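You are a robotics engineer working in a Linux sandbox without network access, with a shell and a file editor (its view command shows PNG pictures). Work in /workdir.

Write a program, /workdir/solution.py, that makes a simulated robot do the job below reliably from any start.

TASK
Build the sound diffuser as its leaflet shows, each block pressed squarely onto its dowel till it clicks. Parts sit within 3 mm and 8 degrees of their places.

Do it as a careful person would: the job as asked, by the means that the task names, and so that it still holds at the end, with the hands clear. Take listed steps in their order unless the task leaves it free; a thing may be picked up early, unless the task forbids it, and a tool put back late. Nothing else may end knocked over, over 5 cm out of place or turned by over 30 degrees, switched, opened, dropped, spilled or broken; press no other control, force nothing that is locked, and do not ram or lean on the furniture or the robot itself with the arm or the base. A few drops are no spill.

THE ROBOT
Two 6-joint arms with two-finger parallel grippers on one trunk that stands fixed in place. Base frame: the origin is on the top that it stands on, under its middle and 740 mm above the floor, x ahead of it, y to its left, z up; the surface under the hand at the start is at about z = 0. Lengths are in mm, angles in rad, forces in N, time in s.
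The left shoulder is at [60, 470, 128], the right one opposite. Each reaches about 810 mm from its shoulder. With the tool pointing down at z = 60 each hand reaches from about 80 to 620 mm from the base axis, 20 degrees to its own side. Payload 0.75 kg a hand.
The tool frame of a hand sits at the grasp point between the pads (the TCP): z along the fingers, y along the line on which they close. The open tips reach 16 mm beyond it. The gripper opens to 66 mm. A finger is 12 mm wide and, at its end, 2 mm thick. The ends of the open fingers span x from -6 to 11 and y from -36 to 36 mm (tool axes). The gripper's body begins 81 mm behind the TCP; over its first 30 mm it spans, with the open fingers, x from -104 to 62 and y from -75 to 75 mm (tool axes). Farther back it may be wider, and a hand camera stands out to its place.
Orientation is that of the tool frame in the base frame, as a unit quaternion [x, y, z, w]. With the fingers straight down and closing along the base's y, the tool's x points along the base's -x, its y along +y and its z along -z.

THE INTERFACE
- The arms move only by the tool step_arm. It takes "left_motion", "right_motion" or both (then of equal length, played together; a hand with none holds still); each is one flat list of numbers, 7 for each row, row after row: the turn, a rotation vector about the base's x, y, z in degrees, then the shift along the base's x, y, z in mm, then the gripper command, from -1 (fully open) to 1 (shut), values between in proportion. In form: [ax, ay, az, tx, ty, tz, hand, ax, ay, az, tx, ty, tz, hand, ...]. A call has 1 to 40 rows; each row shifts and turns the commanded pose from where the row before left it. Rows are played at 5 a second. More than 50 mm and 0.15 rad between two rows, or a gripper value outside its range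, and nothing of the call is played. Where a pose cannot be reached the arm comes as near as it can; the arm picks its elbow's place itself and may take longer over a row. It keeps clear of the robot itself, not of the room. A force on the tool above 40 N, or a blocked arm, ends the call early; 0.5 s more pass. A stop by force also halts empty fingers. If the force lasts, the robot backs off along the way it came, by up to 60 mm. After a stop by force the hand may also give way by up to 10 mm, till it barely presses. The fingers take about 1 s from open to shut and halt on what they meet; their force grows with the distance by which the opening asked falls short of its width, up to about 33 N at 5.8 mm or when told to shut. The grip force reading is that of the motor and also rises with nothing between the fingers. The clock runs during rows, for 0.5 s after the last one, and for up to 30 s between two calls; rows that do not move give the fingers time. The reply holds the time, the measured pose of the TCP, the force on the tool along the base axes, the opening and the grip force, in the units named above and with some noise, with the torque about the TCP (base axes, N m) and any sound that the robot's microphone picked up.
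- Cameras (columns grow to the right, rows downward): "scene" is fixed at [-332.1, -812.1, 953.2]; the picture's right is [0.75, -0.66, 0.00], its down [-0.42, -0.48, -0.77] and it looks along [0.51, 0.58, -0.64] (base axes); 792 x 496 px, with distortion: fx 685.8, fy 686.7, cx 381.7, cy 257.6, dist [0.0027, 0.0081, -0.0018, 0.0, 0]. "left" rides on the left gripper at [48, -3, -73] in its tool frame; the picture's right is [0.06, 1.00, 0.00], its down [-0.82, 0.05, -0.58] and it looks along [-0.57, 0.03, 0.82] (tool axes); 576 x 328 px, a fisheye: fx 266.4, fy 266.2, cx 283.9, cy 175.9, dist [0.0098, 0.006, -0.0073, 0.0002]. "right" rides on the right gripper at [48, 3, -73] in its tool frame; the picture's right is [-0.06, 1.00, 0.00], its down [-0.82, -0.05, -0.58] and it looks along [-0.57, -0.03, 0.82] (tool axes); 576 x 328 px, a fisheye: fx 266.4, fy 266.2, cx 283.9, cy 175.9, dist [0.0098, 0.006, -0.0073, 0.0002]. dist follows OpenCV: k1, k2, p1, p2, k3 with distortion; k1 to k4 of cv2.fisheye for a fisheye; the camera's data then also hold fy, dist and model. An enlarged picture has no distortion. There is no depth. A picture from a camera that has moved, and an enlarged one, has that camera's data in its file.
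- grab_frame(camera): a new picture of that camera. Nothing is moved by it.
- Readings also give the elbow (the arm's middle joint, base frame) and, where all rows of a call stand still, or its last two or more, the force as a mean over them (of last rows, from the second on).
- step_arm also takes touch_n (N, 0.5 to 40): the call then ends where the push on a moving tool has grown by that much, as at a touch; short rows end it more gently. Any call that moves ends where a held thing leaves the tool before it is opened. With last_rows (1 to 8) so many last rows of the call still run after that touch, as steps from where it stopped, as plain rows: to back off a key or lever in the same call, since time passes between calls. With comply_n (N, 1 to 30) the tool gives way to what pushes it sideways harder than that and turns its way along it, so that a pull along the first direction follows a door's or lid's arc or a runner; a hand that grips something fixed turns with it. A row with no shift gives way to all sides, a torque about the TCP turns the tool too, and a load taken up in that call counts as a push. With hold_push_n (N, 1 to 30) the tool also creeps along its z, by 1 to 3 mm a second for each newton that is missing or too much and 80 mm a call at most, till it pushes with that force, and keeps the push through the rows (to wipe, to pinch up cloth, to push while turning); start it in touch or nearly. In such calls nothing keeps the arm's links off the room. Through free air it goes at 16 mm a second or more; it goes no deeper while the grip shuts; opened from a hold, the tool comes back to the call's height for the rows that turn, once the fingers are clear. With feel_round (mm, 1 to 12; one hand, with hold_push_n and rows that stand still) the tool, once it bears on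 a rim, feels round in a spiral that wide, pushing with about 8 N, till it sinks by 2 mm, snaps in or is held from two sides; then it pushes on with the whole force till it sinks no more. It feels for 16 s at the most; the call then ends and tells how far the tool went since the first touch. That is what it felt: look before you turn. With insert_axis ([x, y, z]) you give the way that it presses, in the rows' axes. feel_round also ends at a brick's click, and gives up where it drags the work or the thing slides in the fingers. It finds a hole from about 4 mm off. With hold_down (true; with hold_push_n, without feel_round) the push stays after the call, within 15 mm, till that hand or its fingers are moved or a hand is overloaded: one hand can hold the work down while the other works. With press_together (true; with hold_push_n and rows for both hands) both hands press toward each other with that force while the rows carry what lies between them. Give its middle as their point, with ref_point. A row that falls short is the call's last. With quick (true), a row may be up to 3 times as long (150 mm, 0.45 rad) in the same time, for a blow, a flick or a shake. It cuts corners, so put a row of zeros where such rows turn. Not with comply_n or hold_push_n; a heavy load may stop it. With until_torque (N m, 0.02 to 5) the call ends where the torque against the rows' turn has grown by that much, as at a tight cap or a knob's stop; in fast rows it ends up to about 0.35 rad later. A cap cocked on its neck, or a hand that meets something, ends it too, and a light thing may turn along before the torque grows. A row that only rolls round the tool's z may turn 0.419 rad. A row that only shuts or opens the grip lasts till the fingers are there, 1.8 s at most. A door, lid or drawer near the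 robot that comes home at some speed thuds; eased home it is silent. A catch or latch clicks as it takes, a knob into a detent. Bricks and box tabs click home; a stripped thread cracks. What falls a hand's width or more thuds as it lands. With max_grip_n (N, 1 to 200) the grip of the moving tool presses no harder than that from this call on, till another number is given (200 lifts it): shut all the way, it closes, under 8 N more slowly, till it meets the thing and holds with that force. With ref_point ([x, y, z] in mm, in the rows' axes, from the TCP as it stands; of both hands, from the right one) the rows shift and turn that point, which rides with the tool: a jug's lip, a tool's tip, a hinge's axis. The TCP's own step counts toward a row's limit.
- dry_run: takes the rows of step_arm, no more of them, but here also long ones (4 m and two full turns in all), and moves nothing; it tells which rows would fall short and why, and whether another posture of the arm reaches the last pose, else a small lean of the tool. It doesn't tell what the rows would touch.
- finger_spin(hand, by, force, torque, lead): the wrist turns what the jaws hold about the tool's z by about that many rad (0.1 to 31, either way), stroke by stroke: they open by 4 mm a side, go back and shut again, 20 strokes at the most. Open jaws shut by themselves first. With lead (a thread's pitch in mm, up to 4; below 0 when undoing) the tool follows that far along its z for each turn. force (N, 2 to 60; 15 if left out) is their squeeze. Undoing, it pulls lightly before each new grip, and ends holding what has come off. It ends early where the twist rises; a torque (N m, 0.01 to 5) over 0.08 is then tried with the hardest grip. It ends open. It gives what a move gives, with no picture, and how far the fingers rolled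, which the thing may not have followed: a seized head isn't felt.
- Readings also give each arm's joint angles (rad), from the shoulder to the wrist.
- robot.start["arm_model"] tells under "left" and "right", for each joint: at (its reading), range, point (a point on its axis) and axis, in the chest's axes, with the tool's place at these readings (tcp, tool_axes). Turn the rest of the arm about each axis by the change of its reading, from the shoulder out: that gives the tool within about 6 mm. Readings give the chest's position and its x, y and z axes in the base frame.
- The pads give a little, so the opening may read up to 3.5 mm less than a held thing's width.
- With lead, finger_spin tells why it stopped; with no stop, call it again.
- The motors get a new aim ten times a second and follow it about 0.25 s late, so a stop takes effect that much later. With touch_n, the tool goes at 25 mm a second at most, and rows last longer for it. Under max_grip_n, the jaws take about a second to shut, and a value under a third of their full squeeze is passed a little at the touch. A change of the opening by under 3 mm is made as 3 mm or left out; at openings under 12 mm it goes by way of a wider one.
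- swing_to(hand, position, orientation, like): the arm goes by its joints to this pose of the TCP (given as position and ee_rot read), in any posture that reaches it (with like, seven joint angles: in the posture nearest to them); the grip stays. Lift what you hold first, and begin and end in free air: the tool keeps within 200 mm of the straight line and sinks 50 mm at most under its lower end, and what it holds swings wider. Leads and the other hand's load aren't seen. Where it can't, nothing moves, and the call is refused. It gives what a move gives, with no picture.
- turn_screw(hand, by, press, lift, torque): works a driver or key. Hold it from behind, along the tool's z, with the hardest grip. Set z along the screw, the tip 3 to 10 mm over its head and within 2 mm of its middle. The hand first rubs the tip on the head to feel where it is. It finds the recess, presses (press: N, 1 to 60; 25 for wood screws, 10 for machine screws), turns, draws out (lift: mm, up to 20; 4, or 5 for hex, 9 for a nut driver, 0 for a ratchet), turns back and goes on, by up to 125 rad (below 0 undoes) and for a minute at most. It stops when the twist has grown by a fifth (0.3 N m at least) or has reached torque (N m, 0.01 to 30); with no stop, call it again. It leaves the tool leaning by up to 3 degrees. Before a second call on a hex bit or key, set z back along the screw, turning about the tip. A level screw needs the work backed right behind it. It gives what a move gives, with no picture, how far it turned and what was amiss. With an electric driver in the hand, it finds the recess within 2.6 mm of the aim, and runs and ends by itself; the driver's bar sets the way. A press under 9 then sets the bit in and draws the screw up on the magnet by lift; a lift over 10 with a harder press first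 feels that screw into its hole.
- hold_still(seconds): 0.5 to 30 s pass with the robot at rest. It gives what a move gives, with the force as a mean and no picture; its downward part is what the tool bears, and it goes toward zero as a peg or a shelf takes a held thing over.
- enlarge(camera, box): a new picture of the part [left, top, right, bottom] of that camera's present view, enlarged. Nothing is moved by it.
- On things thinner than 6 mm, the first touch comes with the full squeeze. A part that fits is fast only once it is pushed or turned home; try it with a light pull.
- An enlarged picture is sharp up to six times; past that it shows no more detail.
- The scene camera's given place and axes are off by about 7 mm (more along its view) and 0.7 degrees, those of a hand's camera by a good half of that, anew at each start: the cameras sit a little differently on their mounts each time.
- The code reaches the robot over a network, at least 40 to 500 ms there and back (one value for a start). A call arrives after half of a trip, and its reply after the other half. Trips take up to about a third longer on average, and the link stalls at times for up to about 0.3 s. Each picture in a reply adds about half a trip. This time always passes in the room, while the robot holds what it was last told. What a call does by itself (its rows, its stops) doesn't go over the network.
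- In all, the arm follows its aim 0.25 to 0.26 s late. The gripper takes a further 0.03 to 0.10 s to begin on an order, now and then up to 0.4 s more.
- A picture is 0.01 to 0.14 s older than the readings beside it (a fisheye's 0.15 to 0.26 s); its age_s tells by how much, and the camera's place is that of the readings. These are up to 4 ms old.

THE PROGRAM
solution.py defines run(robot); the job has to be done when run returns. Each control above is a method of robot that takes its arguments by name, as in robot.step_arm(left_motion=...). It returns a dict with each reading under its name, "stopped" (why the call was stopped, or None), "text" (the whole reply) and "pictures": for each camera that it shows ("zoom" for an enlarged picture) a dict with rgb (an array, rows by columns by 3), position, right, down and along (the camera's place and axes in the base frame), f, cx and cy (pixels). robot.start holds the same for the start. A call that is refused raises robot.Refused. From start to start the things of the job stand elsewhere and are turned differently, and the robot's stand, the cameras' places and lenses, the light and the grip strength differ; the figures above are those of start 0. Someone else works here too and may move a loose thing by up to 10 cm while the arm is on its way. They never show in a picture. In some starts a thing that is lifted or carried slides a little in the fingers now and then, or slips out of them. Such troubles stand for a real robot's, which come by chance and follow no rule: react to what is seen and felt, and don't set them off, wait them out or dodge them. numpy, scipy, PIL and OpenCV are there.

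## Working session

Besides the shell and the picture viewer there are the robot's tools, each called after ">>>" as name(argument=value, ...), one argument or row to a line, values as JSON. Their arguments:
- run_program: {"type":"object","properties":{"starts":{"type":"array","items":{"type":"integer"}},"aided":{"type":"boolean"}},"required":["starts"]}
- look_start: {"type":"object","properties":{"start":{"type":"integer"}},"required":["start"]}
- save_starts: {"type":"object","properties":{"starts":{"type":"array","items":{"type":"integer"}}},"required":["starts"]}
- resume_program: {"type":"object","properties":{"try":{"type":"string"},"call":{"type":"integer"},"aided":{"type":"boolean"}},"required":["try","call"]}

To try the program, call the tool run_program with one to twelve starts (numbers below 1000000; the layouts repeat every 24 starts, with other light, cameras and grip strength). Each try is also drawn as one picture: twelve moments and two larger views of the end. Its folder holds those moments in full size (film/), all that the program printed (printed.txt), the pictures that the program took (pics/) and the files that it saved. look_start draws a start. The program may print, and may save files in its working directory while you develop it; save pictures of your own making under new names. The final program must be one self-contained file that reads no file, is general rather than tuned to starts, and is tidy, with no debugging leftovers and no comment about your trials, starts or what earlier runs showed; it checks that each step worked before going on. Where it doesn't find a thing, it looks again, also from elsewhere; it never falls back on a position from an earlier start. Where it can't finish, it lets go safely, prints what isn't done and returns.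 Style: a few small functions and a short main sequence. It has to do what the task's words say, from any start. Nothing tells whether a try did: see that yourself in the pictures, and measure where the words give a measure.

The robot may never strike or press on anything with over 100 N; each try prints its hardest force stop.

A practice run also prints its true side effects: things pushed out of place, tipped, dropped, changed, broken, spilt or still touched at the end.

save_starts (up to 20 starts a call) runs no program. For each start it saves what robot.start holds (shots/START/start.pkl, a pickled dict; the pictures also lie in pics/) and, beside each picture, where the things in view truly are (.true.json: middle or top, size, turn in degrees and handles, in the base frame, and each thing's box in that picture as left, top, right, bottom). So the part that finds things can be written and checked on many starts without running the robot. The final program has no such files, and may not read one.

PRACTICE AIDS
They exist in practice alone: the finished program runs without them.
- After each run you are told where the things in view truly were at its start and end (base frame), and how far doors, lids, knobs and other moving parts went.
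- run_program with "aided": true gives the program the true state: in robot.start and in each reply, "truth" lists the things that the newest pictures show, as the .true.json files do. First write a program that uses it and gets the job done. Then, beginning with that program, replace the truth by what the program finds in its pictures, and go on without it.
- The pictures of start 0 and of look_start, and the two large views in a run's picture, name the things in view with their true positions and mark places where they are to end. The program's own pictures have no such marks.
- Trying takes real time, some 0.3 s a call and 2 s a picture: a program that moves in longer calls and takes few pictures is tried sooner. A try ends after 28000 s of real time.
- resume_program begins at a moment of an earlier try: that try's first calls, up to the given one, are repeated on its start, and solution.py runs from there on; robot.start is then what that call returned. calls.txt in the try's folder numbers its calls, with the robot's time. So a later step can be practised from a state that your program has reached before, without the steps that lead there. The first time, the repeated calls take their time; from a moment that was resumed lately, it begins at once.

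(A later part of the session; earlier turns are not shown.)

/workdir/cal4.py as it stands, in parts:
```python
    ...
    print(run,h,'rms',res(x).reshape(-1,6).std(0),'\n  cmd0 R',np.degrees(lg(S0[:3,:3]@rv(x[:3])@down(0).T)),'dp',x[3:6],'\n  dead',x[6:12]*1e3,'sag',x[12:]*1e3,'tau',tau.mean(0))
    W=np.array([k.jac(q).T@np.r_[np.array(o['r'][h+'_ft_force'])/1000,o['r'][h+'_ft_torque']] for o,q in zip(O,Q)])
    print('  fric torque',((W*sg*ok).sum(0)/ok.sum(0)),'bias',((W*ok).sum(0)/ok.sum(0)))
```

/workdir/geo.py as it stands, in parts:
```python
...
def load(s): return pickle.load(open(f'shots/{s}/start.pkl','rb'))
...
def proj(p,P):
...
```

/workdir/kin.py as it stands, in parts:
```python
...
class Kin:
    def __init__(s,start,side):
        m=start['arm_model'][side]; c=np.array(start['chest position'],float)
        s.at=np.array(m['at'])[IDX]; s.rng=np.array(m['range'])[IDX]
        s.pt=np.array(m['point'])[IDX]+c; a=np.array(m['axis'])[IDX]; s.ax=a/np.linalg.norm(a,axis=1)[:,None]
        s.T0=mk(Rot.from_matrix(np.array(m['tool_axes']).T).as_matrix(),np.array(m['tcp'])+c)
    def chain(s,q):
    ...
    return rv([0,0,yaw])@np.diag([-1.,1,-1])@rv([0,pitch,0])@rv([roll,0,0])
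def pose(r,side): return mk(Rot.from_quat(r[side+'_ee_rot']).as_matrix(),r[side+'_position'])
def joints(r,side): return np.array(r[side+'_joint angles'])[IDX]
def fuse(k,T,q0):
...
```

View /tmp/a.png

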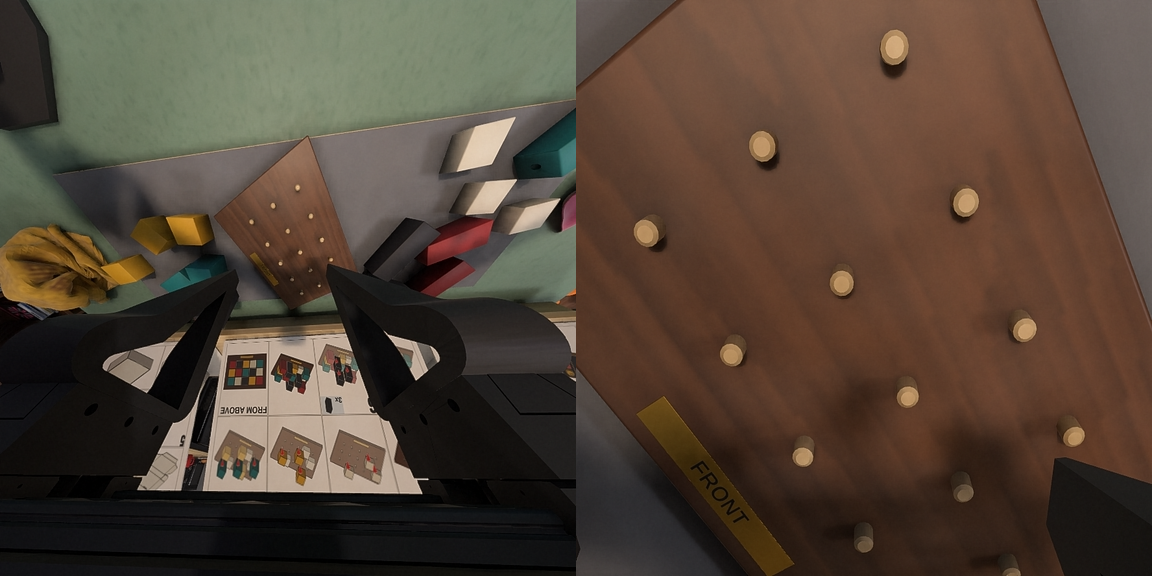

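```bash
cd /workdir; mkdir -p src; cat > src/a_geo.py <<'E'
"""Builds the sound diffuser: fifteen blocks pressed onto the dowels of a panel."""
import itertools
from dataclasses import dataclass

import cv2
import numpy as np
from scipy.ndimage import gaussian_filter1d, maximum_filter
from scipy.optimize import least_squares
from scipy.spatial.transform import Rotation

# The leaflet: its view from above, with the FRONT label below the last row, and its steps.
PLAN = ["red yellow black white teal", "white black teal red yellow", "teal white yellow black red"]
LENGTH = {"white": 30.0, "yellow": 50.0, "teal": 70.0, "red": 90.0, "black": 110.0}
SIDE, PITCH = 44.0, 46.0

# The panel's frame lies on the tip of its middle dowel, with y toward the back.
DOWELS = np.array([[(i - 2) * PITCH, (1 - j) * PITCH, 0.0] for j in range(3) for i in range(5)])
COLOURS = " ".join(PLAN).split()
DOWEL_HEIGHT, MAT = 13.0, 9.0
X, Y, Z = np.eye(3)
DEG = np.pi / 180


class Trouble(Exception):
    """A step did not work."""


# ---------------------------------------------------------------- geometry

def rot(vector):
    return Rotation.from_rotvec(np.array(vector, float)).as_matrix()


def rotvec(matrix):
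    return Rotation.from_matrix(matrix).as_rotvec()


def frame(turn=np.eye(3), place=(0, 0, 0)):
    turn, place = np.asarray(turn, float), np.asarray(place, float)
    pose = np.zeros(np.broadcast_shapes(turn.shape[:-2], place.shape[:-1]) + (4, 4))
    pose[..., :3, :3], pose[..., :3, 3], pose[..., 3, 3] = turn, place, 1
    return pose


def shift(by):
    return frame(place=by)


def apply(pose, points):
    return np.asarray(points, float) @ pose[:3, :3].T + pose[:3, 3]


def nudge(pose, step):
    """The pose turned about its own origin by step[:3] and shifted by step[3:]."""
    return frame(rot(step[:3]) @ pose[:3, :3], pose[:3, 3] + step[3:])


def between(a, b):
    """The step with which nudge takes pose a to pose b."""
    return np.r_[rotvec(b[:3, :3] @ a[:3, :3].T), b[:3, 3] - a[:3, 3]]


def angle_about(axis, u, v):
    return np.arctan2(np.cross(u, v) @ axis, np.sum(u * v, -1) - (u @ axis) * (v @ axis))


inv, norm = np.linalg.inv, np.linalg.norm


def box(low, high):
    """A box is the map of the cube [-1, 1]^3 onto it, so that poses apply to it by @."""
    low, high = np.array(low, float), np.array(high, float)
    return frame(np.diag(np.abs(high - low) / 2), (low + high) / 2)


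def gaps(first, second):
    """The distance (negative: overlap) along the best parting axis, for each pair of boxes."""
    a, b = first[..., :, None, :3, :], second[:, :3, :]
    ua, ub = (np.swapaxes(m[..., :3] / norm(m[..., :3], axis=-2, keepdims=True), -1, -2) for m in (a, b))
    ua, ub = np.broadcast_arrays(ua, ub)
    crossed = np.cross(ua[..., :, None, :], ub[..., None, :, :]).reshape(ua.shape[:-2] + (9, 3))
    axes = np.concatenate([ua, ub, crossed], -2)
    size = norm(axes, axis=-1)
    gap = (np.abs(axes @ (a[..., 3:] - b[..., 3:]))[..., 0]
           - np.abs(axes @ a[..., :3]).sum(-1) - np.abs(axes @ b[..., :3]).sum(-1))
    return np.where(size > 1e-3, gap / np.maximum(size, 1e-3), -np.inf).max(-1)


def hidden(eye, points, boxes):
    """Which of the points lie in or behind one of the boxes, seen from the eye."""
    result = np.zeros(len(points), bool)
    for back in inv(np.reshape(boxes, (-1, 4, 4))):
        start = apply(back, eye)
        ray = apply(back, points) - start + 1e-12
        low, high = (-1 - start) / ray, (1 - start) / ray
        enter, leave = np.minimum(low, high).max(1), np.maximum(low, high).min(1)
        result |= (enter < leave) & (enter < 1) & (leave > 0)
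    return result


# Slices of a finger: z from, z to, x from, x to, thickness.
FINGER = [(16.5, 11, -5, 10, 4), (11, 5, -7, 11, 6), (5, -5, -11, 14, 10), (-5, -20, -17, 17, 14),
          (-20, -38, -25, 22, 18), (-38, -72, -30, 28, 20)]
HAND = [box((-22, -77, -101), (28, 77, -70)), box((20, -11, -96), (63, 11, -76)),
        box((-118, -27, -138), (-66, 27, -83)), box((-70, -20, -132), (-20, 20, -100)),
        box((-36, -26, -138), (25, 26, -80)), box((-36, -36, -228), (36, 36, -130))]


def gripper(opening):
    """The boxes of a hand in its tool frame, the fingers first."""
    return np.array([box((x0, s * opening / 2, z0), (x1, s * (opening / 2 + thick), z1))
                     for z0, z1, x0, x1, thick in FINGER for s in (-1, 1)] + HAND)


def upright(yaw, pitch=0.0, roll=0.0):
    """The tool pointing down, turned about the vertical, then about its own y and x."""
    return rot(Z * yaw) @ np.diag([-1.0, 1, -1]) @ rot(Y * pitch) @ rot(X * roll)

E
cat > src/b_arm.py <<'E'

# ---------------------------------------------------------------- arms

JOINTS = [0, 1, 3, 4, 5, 6]
PLAY = np.array([4.8, 10.5, 3.5, 1.3, 2.5, 2.5]) * 1e-3     # half the dead band of each joint, rad
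SAG = np.array([0, 0.055, 0.01, 0.17, 0.17, 0]) * 1e-3      # rad for each mm of the hand's lever


class Arm:
    """One arm. Poses and joint angles are true ones; `error` tells how the readings differ."""

    def __init__(self, robot, side):
        self.robot, self.side = robot, side
        self.sign = 1 if side == "left" else -1
        model, chest = robot.start["arm_model"][side], np.array(robot.start["chest position"], float)
        self.at, self.range = np.array(model["at"])[JOINTS], np.array(model["range"])[JOINTS]
        self.point, axis = np.array(model["point"])[JOINTS] + chest, np.array(model["axis"])[JOINTS]
        self.axis = axis / norm(axis, axis=1, keepdims=True)
        self.tool = frame(rot(rotvec(np.array(model["tool_axes"]).T)), np.array(model["tcp"]) + chest)
        self.error = np.zeros(18)       # joint offsets, joint gains, turn and shift of the camera
        self.lag = np.zeros(6)          # where each joint stands in its dead band, -1 to 1
        self.grip = -1.0
        self.held = None
        self.read(robot.start)

    def links(self, q):
        """For rows of joint angles, the motion of each link from the model's posture."""
        q = np.atleast_2d(q)
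        turns = rot((self.axis * (q - self.at)[..., None]).reshape(-1, 3)).reshape(len(q), 6, 3, 3)
        steps = frame(turns, self.point - np.einsum("njab,jb->nja", turns, self.point))
        return np.stack(list(itertools.accumulate(steps.swapaxes(0, 1), np.matmul)), 1)

    def forward(self, q):
        return (self.links(q)[:, 5] @ self.tool).reshape(np.shape(q)[:-1] + (4, 4))

    def jacobian(self, q, tool_point=(0, 0, 0)):
        links = self.links(q)[0]
        axes = np.einsum("jab,jb->ja", links[:, :3, :3], self.axis)
        points = np.einsum("jab,jb->ja", links[:, :3, :3], self.point) + links[:, :3, 3]
        return np.c_[axes, np.cross(axes, apply(links[5] @ self.tool, tool_point) - points)].T

    def solve(self, poses):
        """The joint angles for tool poses, and by how much they keep off limits and singularities."""
        motion = np.reshape(poses, (-1, 4, 4)) @ inv(self.tool)
        a, (shoulder, elbow, wrist) = self.axis, self.point[[1, 2, 4]]
        aim = motion[:, :3, :3] @ wrist + motion[:, :3, 3] - shoulder
        upper, fore = elbow - shoulder, wrist - elbow
        bend = np.arccos(np.clip((np.sum(aim ** 2, 1) - upper @ upper - fore @ fore)
                                 / (2 * norm(upper) * norm(fore)), -1, 1))
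        d = np.zeros((len(aim), 6))
        about = lambda j: rot(a[j] * d[:, j:j + 1])
        d[:, 0] = angle_about(a[0], wrist - shoulder, aim)
        d[:, 2] = bend - angle_about(a[2], upper, fore)
        d[:, 1] = angle_about(a[1], upper + about(2) @ fore, np.einsum("nab,na->nb", about(0), aim))
        rest = (about(0) @ about(1) @ about(2)).swapaxes(1, 2) @ motion[:, :3, :3]
        flex = np.arccos(np.clip(rest @ a[5] @ a[3], -1, 1))
        d[:, 4] = flex - np.arccos(a[3] @ a[5])
        d[:, 3] = angle_about(a[3], about(4) @ a[5], rest @ a[5])
        d[:, 5] = angle_about(a[5], a[4], (about(3) @ about(4)).swapaxes(1, 2) @ rest @ a[4])
        q = (self.at + d + np.pi) % (2 * np.pi) - np.pi
        spare = np.c_[q - self.range[:, 0] - 0.1, self.range[:, 1] - q - 0.1, bend - 0.25, flex - 0.3,
                      2.0 - np.abs(q[:, 3])].min(1)
        return (q, spare) if np.ndim(poses) > 2 else (q[0], spare[0])

    def read(self, reply):
        """Takes the joint angles from a reply, sharpened by its finer reading of the tool's place."""
        side = self.side
        q = np.array(reply[side + "_joint angles"])[JOINTS]
        told = frame(Rotation.from_quat(reply[side + "_ee_rot"]).as_matrix(), reply[side + "_position"])
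        weight = np.repeat([1, 0.006], 3)
        self.motors = q + np.linalg.lstsq(np.r_[self.jacobian(q) * weight[:, None], np.eye(6)],
                                          np.r_[between(self.forward(q), told) * weight, np.zeros(6)], rcond=None)[0]
        self.opening = reply[side + "_finger_gap"]
        self.force = np.array(reply[side + "_ft_force"])
        self.reply = reply

    def corrected(self, motors, error=None):
        error = self.error if error is None else error
        return motors + error[:6] + error[6:12] * (motors - self.at)

    @property
    def q(self):
        return self.corrected(self.motors)

    @property
    def pose(self):
        return self.forward(self.q)

    def aim(self, q, lag):
        """The pose to command so that the arm, with its sag and friction, comes to rest at q."""
        lever = -self.jacobian(q, (0, 0, -130))[5]
        return self.forward(q + self.motors - self.q - SAG * lever + PLAY * lag)

    def follow(self, path, rest=1, **options):
        """Plays one row for each posture of the path, then some that stand still."""
        rows, q, last = [], self.q, self.aim(self.q, self.lag)
        for step in path:
            self.lag = np.where(np.abs(step - q) > 4e-4, np.sign(step - q), self.lag)
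            q, pose = step, self.aim(step, self.lag)
            row, last = between(last, pose), pose
            parts = int(max(norm(row[:3]) / 0.148, norm(row[3:]) / 49)) + 1
            rows += [[*row[:3] / DEG / parts, *row[3:] / parts]] * parts
        return self.play(rows + [[0] * 6] * rest, **options)

    def play(self, rows, **options):
        for first in range(0, len(rows), 40):
            motion = [float(v) for row in rows[first:first + 40] for v in (*row, self.grip)]
            self.read(self.robot.step_arm(**{self.side + "_motion": motion}, **options))
            if self.reply["stopped"]:
                break
        return self.reply["stopped"]

    def swing_path(self, start, end, pace=40.0):
        """Postures along the straight way in joint space, easing in and out."""
        poses = self.forward(np.linspace(start, end, 13))
        steps = np.array([between(a, b) for a, b in zip(poses, poses[1:])])
        count = int(12 * 1.2 * max(norm(steps[:, 3:], axis=1).max() / pace, norm(steps[:, :3], axis=1).max() / 0.14)) + 1
        t = np.arange(1, count + 1)[:, None] / count
        return start + (end - start) * (t - 0.06 * np.sin(2 * np.pi * t))

    def line_path(self, start, end, pace):
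        step = between(start, end)
        count = int(max(norm(step[3:]) / pace, norm(step[:3]) / 0.08)) + 1
        q, spare = self.solve(np.array([nudge(start, step * i / count) for i in range(1, count + 1)]))
        if spare.min() < -0.09:
            raise Trouble("the arm cannot reach that far")
        return q

    def line(self, pose, pace=20.0, **options):
        return self.follow(self.line_path(self.pose, pose, pace), **options)

    def miss(self, pose, point=(0, 0, 0)):
        """How far a point of the tool is off sideways, with some weight on height and turn."""
        step = between(self.pose @ shift(point), pose @ shift(point))
        return max(norm(step[3:5]), abs(step[5]) / 2, norm(step[:3]) / DEG)

    def settle(self, pose, within=1.0, point=(0, 0, 0), tries=5):
        for _ in range(tries):
            if self.miss(pose, point) < within:
                break
            self.follow([self.solve(pose)[0]])
        return self.miss(pose, point)

    def fingers(self, opening, **options):
        self.grip = float(np.clip(1 - opening / 33, -1, 1))
        self.play([[0] * 6] * 2, **options)

E
cat > src/c_view.py <<'E'

# ---------------------------------------------------------------- pictures

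class View:
    """An enlarged, and so undistorted, picture with the true pose of its camera."""

    def __init__(self, picture, arm=None):
        self.arm, self.f, self.centre = arm, picture["f"], np.array([picture["cx"], picture["cy"]])
        self.rgb = np.asarray(picture["rgb"], np.float32)
        self.log = np.log(cv2.GaussianBlur(self.rgb, (0, 0), 0.7) + 12)
        axes = np.array([picture["right"], picture["down"], picture["along"]]).T
        self.pose = self.told = frame(rot(rotvec(axes)), picture["position"])
        self.hand = np.zeros((0, 4, 4))
        if arm:
            self.motors, self.opening = arm.motors, arm.opening
            self.mount = inv(arm.forward(arm.motors)) @ self.told
            self.update()

    def update(self):
        """Applies the arm's present calibration."""
        self.tool = self.arm.forward(self.arm.corrected(self.motors))
        self.pose = self.tool @ nudge(self.mount, self.arm.error[12:])
        self.hand = self.tool @ gripper(self.opening)[:2 * len(FINGER) + 1]
        self.hand[:, :3, :3] *= 1 + 1.5 / norm(self.hand[:, :3, :3], axis=1, keepdims=True)

    @property
    def eye(self):
        return self.pose[:3, 3]

    def pixels(self, points, pose=None):
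        local = apply(inv(self.pose if pose is None else pose), points)
        return self.f * local[..., :2] / np.maximum(local[..., 2:], 1) + self.centre

    def sees(self, points, boxes=(), margin=3):
        pixels = self.pixels(points)
        inside = np.all((pixels > margin) & (pixels < np.array(self.rgb.shape[1::-1]) - 1 - margin), -1)
        inside[inside] = ~hidden(self.eye, points[inside], [*self.hand, *boxes])
        return inside

    def sample(self, pixels, image=None):
        image = self.log if image is None else image
        flat = np.asarray(pixels, np.float32).reshape(-1, pixels.shape[-2], 2)
        values = cv2.remap(image, flat, None, cv2.INTER_LINEAR, borderMode=cv2.BORDER_REPLICATE)
        return values.reshape(pixels.shape[:-1] + image.shape[2:])


def look(arm, points=None, pad=12):
    """An enlarged picture by the hand's camera of the part of its view in which the points lie."""
    lens = arm.robot.start["pictures"][arm.side]
    size = np.array(lens["rgb"].shape[1::-1])
    low, high = size * (0.22, 0), size * (0.78, 0.62)
    if points is not None:
        local = apply(inv(arm.pose @ arm.mount), np.reshape(points, (-1, 3)))
        across = norm(local[:, :2], axis=1, keepdims=True) + 1e-9
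        pixels = lens["f"] * local[:, :2] / across * np.arctan2(across, local[:, 2:]) + (lens["cx"], lens["cy"])
        low = np.clip(pixels.min(0) - pad, size * (0.12, 0), size * (0.88, 1) - 50)
        high = np.clip(pixels.max(0) + pad, low + 50, size * (0.88, 1))
    reply = arm.robot.enlarge(camera=arm.side, box=[int(v) for v in (*low, *high)])
    return View(reply["pictures"]["zoom"], arm)


CORNERS = np.array(list(itertools.product((-1.0, 1.0), repeat=3)))


def outline(view, shape, others=(), step=3.0):
    """Points on the edges of a box that the view shows, and the direction of the edge at each."""
    eye, points, along = apply(inv(shape), view.eye), [], []
    for k in range(3):
        i, j = (k + 1) % 3, (k + 2) % 3
        length = norm(shape[:3, k])
        for si, sj in itertools.product((-1, 1), repeat=2):
            if eye[i] * si > 1.05 or eye[j] * sj > 1.05:
                edge = np.zeros((max(int(2 * length / step), 2), 3))
                edge[:, k] = np.linspace(-1, 1, len(edge)) * max(1 - 3 / length, 0.3)
                edge[:, i], edge[:, j] = si, sj
                points.append(apply(shape, edge))
                along.append(np.tile(shape[:3, k] / length, (len(edge), 1)))
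    points, along = np.concatenate(points), np.concatenate(along)
    toward = view.eye - points
    seen = view.sees(points + 1.5 * toward / norm(toward, axis=1, keepdims=True), others)
    return points[seen], along[seen]


class Edges:
    """How strong an edge the pictures show at each offset across points of a model's edges."""

    def __init__(self, sightings, pivot, reach):
        self.offsets = np.arange(-reach, reach + 0.01, 0.25)        # mm at the point's distance
        strength, slopes = [np.zeros((0, len(self.offsets)))], [np.zeros((0, 6))]
        for view, points, along in sightings:
            if len(points):
                ray = points - view.eye
                normal = np.cross(along, ray)
                normal /= norm(normal, axis=1, keepdims=True) + 1e-9
                strength.append(self.profiles(view, points, along, normal))
                slopes.append(np.c_[np.cross(points - pivot, normal), normal])
        self.strength, self.slopes = np.concatenate(strength), np.concatenate(slopes)

    def profiles(self, view, points, along, normal):
        places = points[:, None] + normal[:, None] * self.offsets[:, None]
        pixels = view.pixels(places)
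        across = view.pixels(points + normal * 0.5) - view.pixels(points - normal * 0.5)
        across = across[:, None] / (norm(across, axis=1)[:, None, None] + 1e-9)
        lengthwise = (view.pixels(points + along * 0.5) - view.pixels(points - along * 0.5))[:, None]
        change = sum(view.sample(pixels + across + t * lengthwise) - view.sample(pixels - across + t * lengthwise)
                     for t in (-1.2, 0, 1.2)) / 3
        grey = change.mean(-1, keepdims=True)
        size = np.sqrt(grey[..., 0] ** 2 + 2 * np.mean((change - grey) ** 2, -1))
        return size / (size + 0.12)

    def score(self, steps, blur=0.5):
        strength = gaussian_filter1d(self.strength, blur * 4, axis=1, mode="nearest")
        index = np.rint((steps @ self.slopes.T - self.offsets[0]) * 4).astype(int)
        return strength[np.arange(len(strength)), np.clip(index, 0, len(self.offsets) - 1)].mean(-1)

    def refine(self, step, spread, start=np.zeros(6)):
        """Weighted least squares on the nearest strong edges; `spread` is the prior about `start`."""
        for width in (1.2, 0.8, 0.8, 0.6, 0.6, 0.6):
            near = np.exp(-0.5 * ((self.offsets - (self.slopes @ step)[:, None]) / width) ** 2)
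            pull = self.strength ** 4 * near
            peak = pull.argmax(1)
            close = self.strength ** 4 * np.exp(-0.5 * ((self.offsets - self.offsets[peak, None]) / 0.7) ** 2)
            found = close @ self.offsets / (close.sum(1) + 1e-12)
            weight = np.minimum(self.strength[np.arange(len(peak)), peak] / 0.4, 1) ** 2
            weight = weight / (1 + ((found - self.slopes @ step) / (0.6 * width)) ** 2) ** 2
            normal = self.slopes.T @ (self.slopes * weight[:, None]) + np.diag(1 / spread ** 2)
            step = np.linalg.solve(normal, self.slopes.T @ (weight * found) + start / spread ** 2)
        return step, weight


def steps_over(**ranges):
    """All combinations of the given turns (rx, ry, rz) and shifts (x, y, z), as steps for nudge."""
    return np.array(list(itertools.product(*(ranges.get(name, [0.0]) for name in ("rx", "ry", "rz", "x", "y", "z")))))

E
cat > build.sh <<'E'
#!/bin/bash
cat src/[a-z]_*.py > sol.py
E
chmod +x build.sh
python3 - <<'E'
import re
s=open('/workdir/src/b_arm.py').read()
s=s.replace("""        self.read(robot.start)

""","""        self.read(robot.start)
        self.mount = inv(self.pose) @ View(robot.start["pictures"][side]).told

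""")
open('/workdir/src/b_arm.py','w').write(s)
E
./build.sh; python3 -c "
from sol import *; import geo,time
class R: start=geo.load(4)
for h in('left','right'):
    a=Arm(R,h); q=np.random.uniform([-1,-.3,.5,-1.5,.4,-2.9],[1.5,1,2,1.5,2,2.9],(500,6)); t=time.time(); q2,s=a.solve(a.forward(q)); print(np.abs(q2-q).max(0),time.time()-t,(s>0).mean(),a.mount.round(2)[:3,3])
"
```

```text
[0.0005181  0.00066858 0.00151094 0.0008309  0.00064966 0.00088836] 0.0020036697387695312 1.0 [ 46.26  -3.91 -73.42]
[0.00031566 0.00053578 0.0011919  0.00073365 0.0005521  0.00079579] 0.002087831497192383 1.0 [ 48.49   3.83 -74.03]
```

```bash
cd /workdir; cat > src/d_panel.py <<'E'

# ---------------------------------------------------------------- the panel

BOARD = box((-135, -100, -31), (135, 90, -DOWEL_HEIGHT))
LABEL = np.array([[x, y, -DOWEL_HEIGHT] for x in range(-36, 37, 6) for y in (-88, -78)], float)
CIRCLE = np.array([[np.cos(a), np.sin(a), 0] for a in np.arange(32) * np.pi / 16])


def plane(low, high, height, step):
    """Level points in rows (y) and columns (x)."""
    x, y = np.meshgrid(np.arange(low[0], high[0], step), np.arange(low[1], high[1], step))
    return np.stack([x, y, np.full(x.shape, height)], -1).astype(float)


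def bright_spots(view, around, reach):
    """The places of small light things on brown ground, taken to lie as high as the dowel tips."""
    points = plane(around - reach, around + reach, MAT + 31, 1.0)
    image = view.sample(view.pixels(points))
    ground = cv2.GaussianBlur(cv2.morphologyEx(image, cv2.MORPH_OPEN, np.ones((15, 15))), (0, 0), 4)
    spots = cv2.GaussianBlur(np.clip(image - ground, 0, 0.5)[..., 1], (0, 0), 2)
    found = points[(spots == maximum_filter(spots, 15)) & (spots > 0.12) & (ground[..., 0] - ground[..., 1] > 0.08)]
    return found[view.sees(found)]


def fit_points(view, pose, points, pixels, scale):
    def residuals(step):
        return (view.pixels(apply(nudge(pose, step), points)) - pixels).ravel()
    fit = least_squares(residuals, np.zeros(6), x_scale=[0.01] * 3 + [1] * 3, loss="soft_l1", f_scale=scale)
    return nudge(pose, fit.x), norm(fit.fun.reshape(-1, 2), axis=1)


def dowel_pixels(view, panel):
    """The pixel of each dowel's tip, sought near where it should be, and whether it is clearly there."""
    near = plane((-2.4, -2.4), (2.5, 2.5), 0.0, 0.15).reshape(-1, 3)
    pixels, clear = [], []
    for dowel in DOWELS:
        inner, outer = (view.sample(view.pixels(apply(panel, dowel + near[:, None] + CIRCLE * r - 1.5 * Z)))[..., 1]
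                        for r in (3.4, 4.6))
        contrast = np.clip(inner - outer, -0.1, 0.5).mean(1)
        weight = np.clip(contrast - contrast.max() + 0.02, 0, None)
        pixels.append(view.pixels(apply(panel, dowel + weight @ near / weight.sum())))
        clear.append(contrast.max() > 0.12)
    return np.array(pixels), np.array(clear) & view.sees(apply(panel, DOWELS))


def find_dowels(view, around, reach):
    """The bare panel's pose (but for a half turn), its dowels' pixels, and which of them show."""
    spots = bright_spots(view, np.array(around[:2]), reach)
    guesses = [frame(rot(Z * np.arctan2(b[1] - a[1], b[0] - a[0]) + Z * turn), a) @ shift(-dowel)
               for a, b in itertools.combinations(spots, 2) if abs(norm(a - b) - PITCH) < 8
               for turn in (0, np.pi / 2) for dowel in DOWELS[6:9]]

    def nearest(pose):
        distance = norm(apply(pose, DOWELS)[:, None] - spots, axis=2)
        return distance.argmin(1), distance.min(1)

    for panel in sorted(guesses, key=lambda pose: np.minimum(nearest(pose)[1], 15).sum())[:6]:
        index, distance = nearest(panel)
        matched = distance < 15
        if matched.sum() < 13:
            continue
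        panel, _ = fit_points(view, panel, DOWELS[matched], view.pixels(spots[index[matched]]), 1.0)
        for _ in range(2):
            pixels, clear = dowel_pixels(view, panel)
            if clear.sum() >= 13:
                panel, off = fit_points(view, panel, DOWELS[clear], pixels[clear], 0.3)
                clear[clear] = off < 1.0
        if clear.sum() >= 13 and panel[2, 2] > 0.97:
            return panel, pixels, clear
    return None


def label_lead(view, panel):
    """How much more the strip for the FRONT label stands out than the same strip at the back."""
    def yellowness(turn):
        points = apply(panel @ frame(rot(Z * turn)), np.r_[LABEL, LABEL + 95 * X, LABEL - 95 * X])
        colour = np.where(view.sees(points)[:, None], view.sample(view.pixels(points)), np.nan)
        strip, wood = np.split(2 * colour[:, 1] - colour[:, 0] - colour[:, 2], [len(LABEL)])
        return np.nanmedian(strip) - np.nanmedian(wood) if min(np.isfinite(strip).sum(), np.isfinite(wood).sum()) > 8 else 0
    return yellowness(0) - yellowness(np.pi)


def calibrate(arms, panel, sightings):
    """Fits the arms' errors and the panel's pose to the dowels' pixels in all views so far."""
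    spread = np.r_[[0.03] * 6, [0.004] * 6, [0.008] * 3, [6.0] * 3]
    level = frame(rot(Z * np.arctan2(panel[1, 0], panel[0, 0])), (*panel[:2, 3], MAT + 31))
    scale = np.r_[0.01, 0.01, 0.3, 50, 50, 1.5, spread, spread]

    def residuals(x):
        values, result = x * scale, [x]
        points = apply(nudge(level, values[:6]), DOWELS)
        for arm, error in zip(arms, values[6:].reshape(2, -1)):
            mine = [s for s in sightings if s[0].arm is arm]
            if mine:
                tools = arm.forward(arm.corrected(np.array([s[0].motors for s in mine]), error))
                for tool, (view, pixels, clear) in zip(tools, mine):
                    off = (view.pixels(points, tool @ nudge(view.mount, error[12:])) - pixels)[clear] / view.f
                    result += [off.mean(0) / 0.001, (off - off.mean(0)).ravel() / 0.0008]
        return np.concatenate(result)

    start = np.r_[np.zeros(6), arms[0].error, arms[1].error] / scale
    fit = least_squares(residuals, start, method="lm")
    values = fit.x * scale
    for arm, error in zip(arms, values[6:].reshape(2, -1)):
        arm.error = error
    return nudge(level, values[:6]), float(np.sqrt(np.mean(fit.fun ** 2)))

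E
./build.sh; cat > t1.py <<'E'
from sol import *
import pickle,time,sys
np.set_printoptions(suppress=True,linewidth=200,precision=2)
def load(run):
    L=pickle.load(open(f'runs/{run}/log.pkl','rb'))
    class R: start=L['start']
    arms={h:Arm(R,h) for h in('left','right')}; V=[]
    for e in L['log']:
        a=arms[e['h']]; a.read(e['r']); V.append(View(e['pic'],a))
    return L,arms,V
if __name__=='__main__':
  for run in sys.argv[1:]:
    L,arms,V=load(run); t=time.time(); S=[]; P0=None; leads=[]
    for v in V:
        f=find_dowels(v,(380,0),300)
        if f is None: leads.append(None); continue
        P,px,cl=f
        if P0 is None: P0=P
        if P[:3,0]@P0[:3,0]<0: P,px,cl=P@frame(rot(Z*np.pi)),px[::-1],cl[::-1]
        leads.append(round(float(label_lead(v,P)),2)); S.append((v,px,cl))
    print(leads,time.time()-t)
    if sum(l or 0 for l in leads)<0: P0=P0@frame(rot(Z*np.pi)); S=[(v,p[::-1],c[::-1]) for v,p,c in S]
    for sub in (S[:7]+S[-7:],S[7:14]+S[-14:-7],S):
        t=time.time(); P,r=calibrate(list(arms.values()),P0,sub); print(np.degrees(rotvec(P[:3,:3])),P[:3,3],round(r,2),round(time.time()-t,1))
        for a in arms.values(): print('   ',np.degrees(a.error[:6]),a.error[6:12]*1e3,np.degrees(a.error[12:15]),a.error[15:])
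    for v in V: v.update()
    pickle.dump((P,{h:a.error for h,a in arms.items()}),open(f'runs/{run}/cal2.pkl','wb'))
E
python3 t1.py 005_start7 005_start12
```

```text
[-0.14, -0.23, None, -0.24, -0.01, None, -0.2, -0.21, -0.25, None, -0.21, -0.23, -0.03, -0.0, -0.22, None, -0.11, -0.01, -0.07, -0.23, -0.26, -0.01, -0.2, -0.23, -0.2, -0.22, -0.21, -0.27, -0.17, -0.07, -0.25, -0.22, -0.08, -0.22, -0.22, -0.19, -0.29, -0.24, -0.25, -0.27, -0.11, None, -0.19, -0.22] 9.634887456893921
[   0.28    0.12 -178.94] [395.96   6.54  40.33] 0.54 0.2
    [-1.06 -0.18 -0.3   1.12  2.13 -0.89] [ 1.63 -1.07 -1.75 -5.89 -4.68 -1.57] [-0.28 -0.02  0.06] [ 3.16 -0.62  3.86]
    [ 0.28  0.21 -0.57 -0.29 -0.21  0.7 ] [ 3.13 -0.73 -0.38 -2.5  -0.64  0.2 ] [-0.33 -0.11  0.07] [-8.03 -0.73  4.53]
[   0.13   -0.2  -179.14] [395.35   2.21  40.13] 0.62 0.1
    [-0.74  0.49 -0.73  1.26  1.85 -1.02] [-3.24 -4.43 -1.73 -1.96 -4.04 -1.99] [-0.09 -0.15  0.08] [ 3.45 -0.45  2.3 ]
    [-0.18 -0.19 -0.29 -0.25  0.05  0.69] [ 6.71  1.56 -2.85 -4.41 -7.65  0.09] [-0.4  -0.25  0.04] [-7.26 -1.44  5.26]
[   0.19   -0.01 -179.08] [395.68   5.01  40.01] 0.75 0.4
    [-0.98  0.14 -0.48  1.19  2.03 -0.99] [ 1.41 -2.5  -2.93 -3.15 -5.05 -0.82] [-0.19 -0.06  0.06] [ 3.14 -0.54  2.94]
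    [ 0.45  0.24 -0.54 -0.26 -0.26  0.73] [ 0.22 -2.53 -4.33 -3.15 -8.34  0.03] [-0.33 -0.21  0.09] [-7.54 -0.8   3.76]
[-0.2, -0.25, -0.09, 0.02, -0.14, -0.15, -0.23, -0.13, -0.16, -0.24, None, None, -0.12, -0.12, -0.09, None, -0.21, -0.05, -0.2, -0.21, -0.22, -0.23, None, -0.1, -0.12, -0.19, -0.24, -0.22, -0.23, -0.23, -0.16, -0.17, 0.0, -0.24, -0.2, -0.24, -0.21, -0.07, -0.25, -0.26, None, -0.11, -0.15, -0.23] 11.266332626342773
[ -0.02  -0.07 -89.86] [380.13  18.84  41.45] 0.48 0.2
    [-1.1   0.21 -0.18  2.81  1.78 -0.66] [-2.95 -0.79  2.45  3.16  4.62 -0.86] [-0.2   0.44  0.06] [-0.94 -0.17 -0.23]
    [-0.75 -0.36  0.25  2.06  1.15 -0.44] [ 0.9   3.95 -0.62 -0.71  2.13  0.25] [-0.41 -0.4  -0.05] [-5.06  3.    8.33]
[  0.08  -0.3  -89.83] [379.03  20.2   41.84] 0.55 0.2
    [-1.19 -0.35  0.43  2.75  1.46 -0.7 ] [ 0.21 -0.68 -1.14  2.43  0.47  0.23] [-0.19  0.34  0.05] [-0.56 -0.17  0.39]
    [-0.52 -0.5   0.24  1.95  1.14 -0.29] [ 2.14  1.15 -0.52 -0.92  1.61 -0.16] [-0.51 -0.53 -0.05] [-4.49  2.9   9.24]
[  0.11  -0.31 -89.88] [379.93  19.46  41.5 ] 0.58 0.4
    [-1.26 -0.24  0.29  2.74  1.59 -0.79] [1.16 1.68 3.59 4.24 6.11 0.08] [-0.2   0.35  0.06] [-0.66 -0.1   0.82]
    [-0.62 -0.58  0.24  1.94  1.2  -0.31] [ 3.88  3.8   1.16 -2.24  2.72 -0.02] [-0.41 -0.49 -0.08] [-4.72  3.22 10.22]
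```

```bash
cd /workdir; cat > draw.py <<'E'
import cv2,numpy as np,itertools
import sol
def wire(im,view,shape,col=(0,255,0),s=1):
    C=sol.apply(shape,sol.CORNERS)
    for i,j in itertools.combinations(range(8),2):
        if np.abs(sol.CORNERS[i]-sol.CORNERS[j]).sum()==2:
            L=sol.apply(sol.inv(view.pose),C[[i,j]])
            if L[:,2].min()<5: continue
            p=np.clip((view.pixels(C[[i,j]])+.5)*s-.5,-1e4,1e4); cv2.line(im,tuple((p[0]*16).astype(int).tolist()),tuple((p[1]*16).astype(int).tolist()),col,1,cv2.LINE_AA,4)
def img(view,g=.7,s=1):
    im=np.ascontiguousarray((255*(view.rgb[...,::-1]/255)**g).astype('u1'))
    return im if s==1 else cv2.resize(im,None,fx=s,fy=s,interpolation=cv2.INTER_AREA if s<1 else cv2.INTER_CUBIC)
def dots(im,view,P,col=(0,255,0),s=1):
    for p in view.pixels(P): cv2.circle(im,tuple(int(round(x*s)) for x in np.clip(p,-1e4,1e4)),1,col,-1)
def sheet(ims,n,path='/tmp/a.png'):
    h=max(i.shape[0] for i in ims); w=max(i.shape[1] for i in ims)
    ims=[cv2.copyMakeBorder(i,0,h-i.shape[0],0,w-i.shape[1],0) for i in ims]
    while len(ims)%n: ims.append(ims[0]*0)
    cv2.imwrite(path,np.vstack([np.hstack(ims[i:i+n]) for i in range(0,len(ims),n)]))
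E
cat > t2.py <<'E'
from t1 import *; from draw import *
ims=[]
for run in ('005_start7','005_start12'):
    L,arms,V=load(run); P,err=pickle.load(open(f'runs/{run}/cal2.pkl','rb'))
    for h in arms: arms[h].error=err[h]
    for v in V: v.update()
    # panel outline: per-edge offsets
    rows=[];rhs=[]
    for v in V:
        f=find_dowels(v,(380,0),200)
        if f is None: continue
        Q=f[0]
        if Q[:3,0]@P[:3,0]<0: Q=Q@frame(rot(Z*np.pi))
        pts,al=outline(v,Q@BOARD); loc=apply(inv(Q),pts); 
        for k,(ax,val) in enumerate(((0,-135),(0,135),(1,-100),(1,90))):
          for lev,zz in enumerate((-13,-31)):
            m=(np.abs(loc[:,ax]-val)<.1)&(np.abs(loc[:,2]-zz)<.1)
            if m.sum()<20: continue
            E=Edges([(v,pts[m],al[m])],Q[:3,3],5); sg=np.sign(E.slopes[0,3:]@E.slopes[:,3:].T); 
            prof=E.strength.mean(0); o=E.offsets[prof.argmax()]; n=E.slopes[:,3:].mean(0)@Q[:3,:3]
            if prof.max()<.45: continue
            r=np.zeros(6); r[k]=n[ax]; r[4+lev]=n[2]; rows.append(r); rhs.append(o)
    f=least_squares(lambda x:np.array(rows)@x-rhs,np.zeros(6),loss='cauchy',f_scale=.3); print(run,'edge offsets x-,x+,y-,y+,top,bottom',f.x,np.median(np.abs(f.fun)),len(rhs))
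    for v in (V[0],V[-1]):
        im=img(v); wire(im,v,P@BOARD); dots(im,v,apply(P,LABEL),(255,0,0))
        dots(im,v,apply(v.tool,[[x,s*33,16] for x in(-3,8) for s in(-1,1)]),(0,0,255))
        for b in v.tool@gripper(66)[:12]: wire(im,v,b,(255,255,0))
        for xx,zz in((560,0),(560,40),(600,40)): dots(im,v,np.array([[xx,y,zz] for y in range(-400,400,10)]),(255,0,255))
        ims.append(im)
sheet(ims,2)
E
python3 t2.py
```

```text
005_start7 edge offsets x-,x+,y-,y+,top,bottom [ 0.08 -0.11 -3.   -3.01 -1.33  3.77] 0.17236060424522348 156
005_start12 edge offsets x-,x+,y-,y+,top,bottom [ 0.29  0.08 -2.82 -3.11 -1.34  3.31] 0.16071491747239475 158
```

View /tmp/a.png

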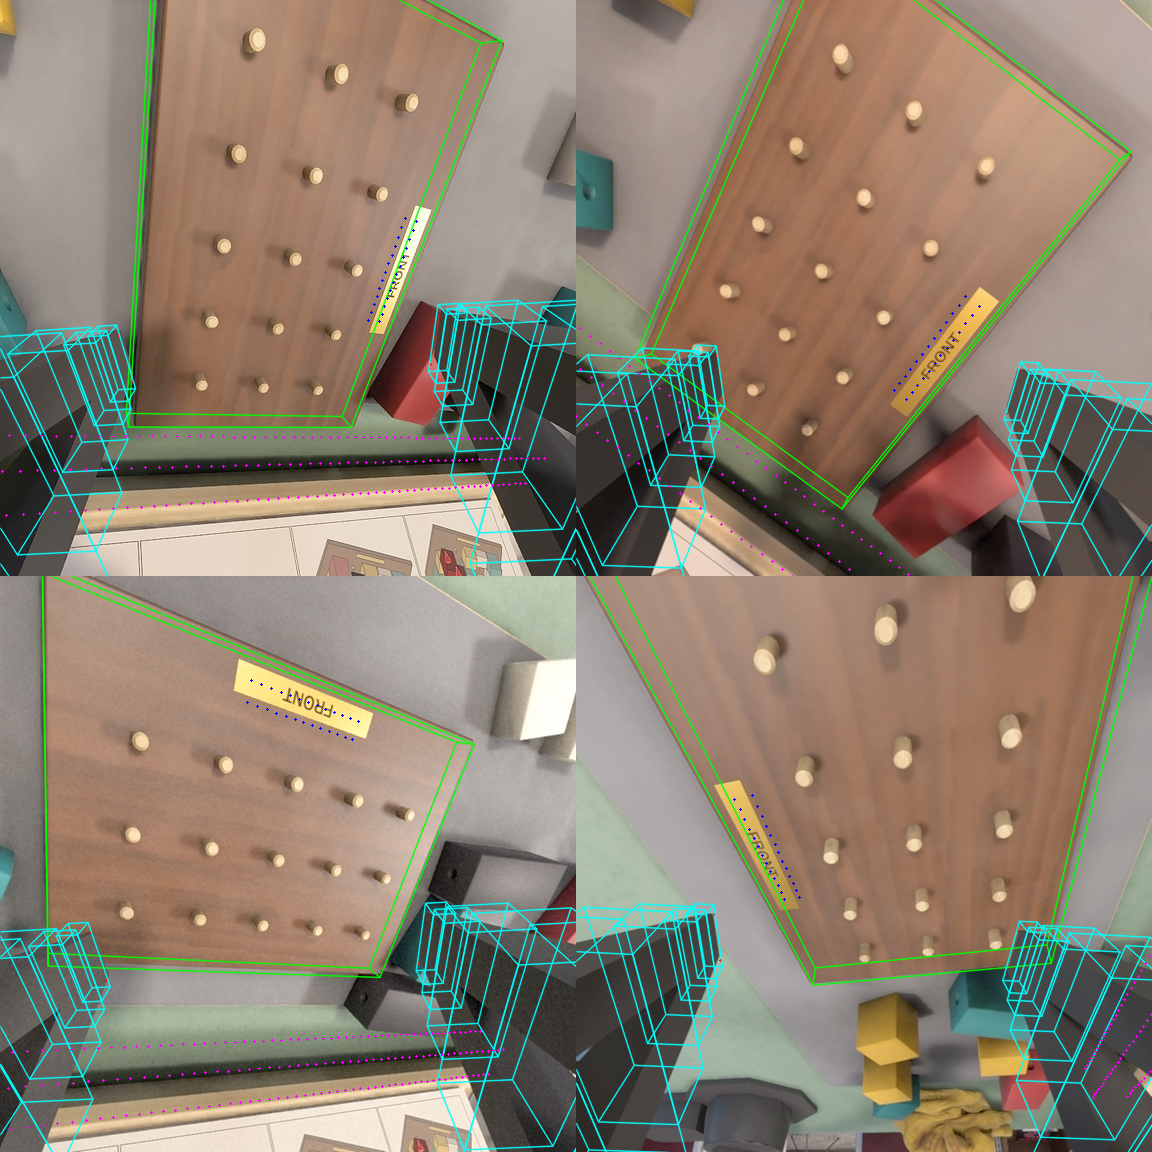

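```bash
cd /workdir; sed -i 's/^BOARD = .*/BOARD = box((-135, -103, -30), (135, 87, -DOWEL_HEIGHT))/; s/for y in (-88, -78)\]/for y in (-95, -85)]/' src/d_panel.py; sed -i 's/^DOWEL_HEIGHT, MAT = .*/DOWEL_HEIGHT, MAT = 14.5, 9.0/' src/a_geo.py; ./build.sh
cat > t3.py <<'E'
from t1 import *; from draw import *; from plot import plot; import geo
L,arms,V=load('005_start7'); P,err=pickle.load(open('runs/005_start7/cal2.pkl','rb'))
for h in arms: arms[h].error=err[h]
for v in V: v.update()
sift=cv2.SIFT_create(contrastThreshold=.02); bf=cv2.BFMatcher()
def feats(rgb,s=2):
    k,d=sift.detectAndCompute(cv2.resize(rgb.astype('u1'),None,fx=s,fy=s,interpolation=cv2.INTER_CUBIC),None); return (np.array([p.pt for p in k])+.5)/s-.5,d
F=[feats(v.rgb,1) for v in V]
def ray(v,u): r=np.c_[(u-v.centre)/v.f,np.ones(len(u))]@v.pose[:3,:3].T; return r/norm(r,axis=1,keepdims=True)
pts=[]
for i,j in itertools.combinations(range(len(V)),2):
    if norm(V[i].eye-V[j].eye)<70: continue
    m=[a for a,b in bf.knnMatch(F[i][1],F[j][1],2) if a.distance<.7*b.distance]
    if not m: continue
    r1=ray(V[i],F[i][0][[a.queryIdx for a in m]]); r2=ray(V[j],F[j][0][[a.trainIdx for a in m]])
    for a,b in zip(r1,r2):
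        t=np.linalg.lstsq(np.c_[a,-b],V[j].eye-V[i].eye,rcond=None)[0]; p1,p2=V[i].eye+a*t[0],V[j].eye+b*t[1]
        if norm(p1-p2)<1.2 and t.min()>100 and a@b<.98: pts.append(p1)
pts=np.array(pts); pts=pts[(pts[:,0]>100)&(pts[:,0]<850)&(np.abs(pts[:,1])<700)&(pts[:,2]>-30)&(pts[:,2]<450)]
im=np.full((500,800,3),255,'u1')
for x in range(0,800,50): cv2.line(im,(x,0),(x,500),(220,220,220)); cv2.putText(im,str(x),(x,495),0,.4,0)
for z in range(0,450,50): cv2.line(im,(0,450-z),(800,450-z),(220,220,220)); cv2.putText(im,str(z),(0,450-z),0,.4,0)
for p in pts: cv2.circle(im,(int(p[0]),int(450-p[2])),1,(200,0,0),-1)
m=pts[(pts[:,0]>580)&(pts[:,2]>70)]; f=least_squares(lambda c:c[0]+c[1]*m[:,1]+c[2]*(m[:,2]-100)-m[:,0],[620,0,.3],loss='cauchy'); print(f.x,len(m))
# ortho from scene cam of several starts at z=9
ims=[]
for s in (7,4,10,0,16,21):
    p=geo.load(s)['pictures']['scene']; Yy,Xx=np.meshgrid(np.arange(750,-750,-3),np.arange(750,-50,-3)); uv=geo.proj(p,np.stack([Xx,Yy,0*Xx+9],-1)).astype('f4')
    o=cv2.remap(p['rgb'][...,::-1],uv[...,0],uv[...,1],cv2.INTER_LINEAR)
    for x in(200,400,600): cv2.line(o,(0,(750-x)//3),(500,(750-x)//3),(0,255,255))
    for y in(-470,0,470): cv2.line(o,((750-y)//3,0),((750-y)//3,300),(0,255,255))
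    cv2.putText(o,str(s),(5,20),0,.7,(0,255,0),2); ims.append(o)
sheet(ims,3,'/tmp/b.png'); b=cv2.imread('/tmp/b.png'); cv2.imwrite('/tmp/a.png',np.vstack([b,cv2.copyMakeBorder(im[150:],0,0,0,b.shape[1]-800,0)]))
E
python3 t3.py
```

```text
[620.    0.    0.3] 0
```

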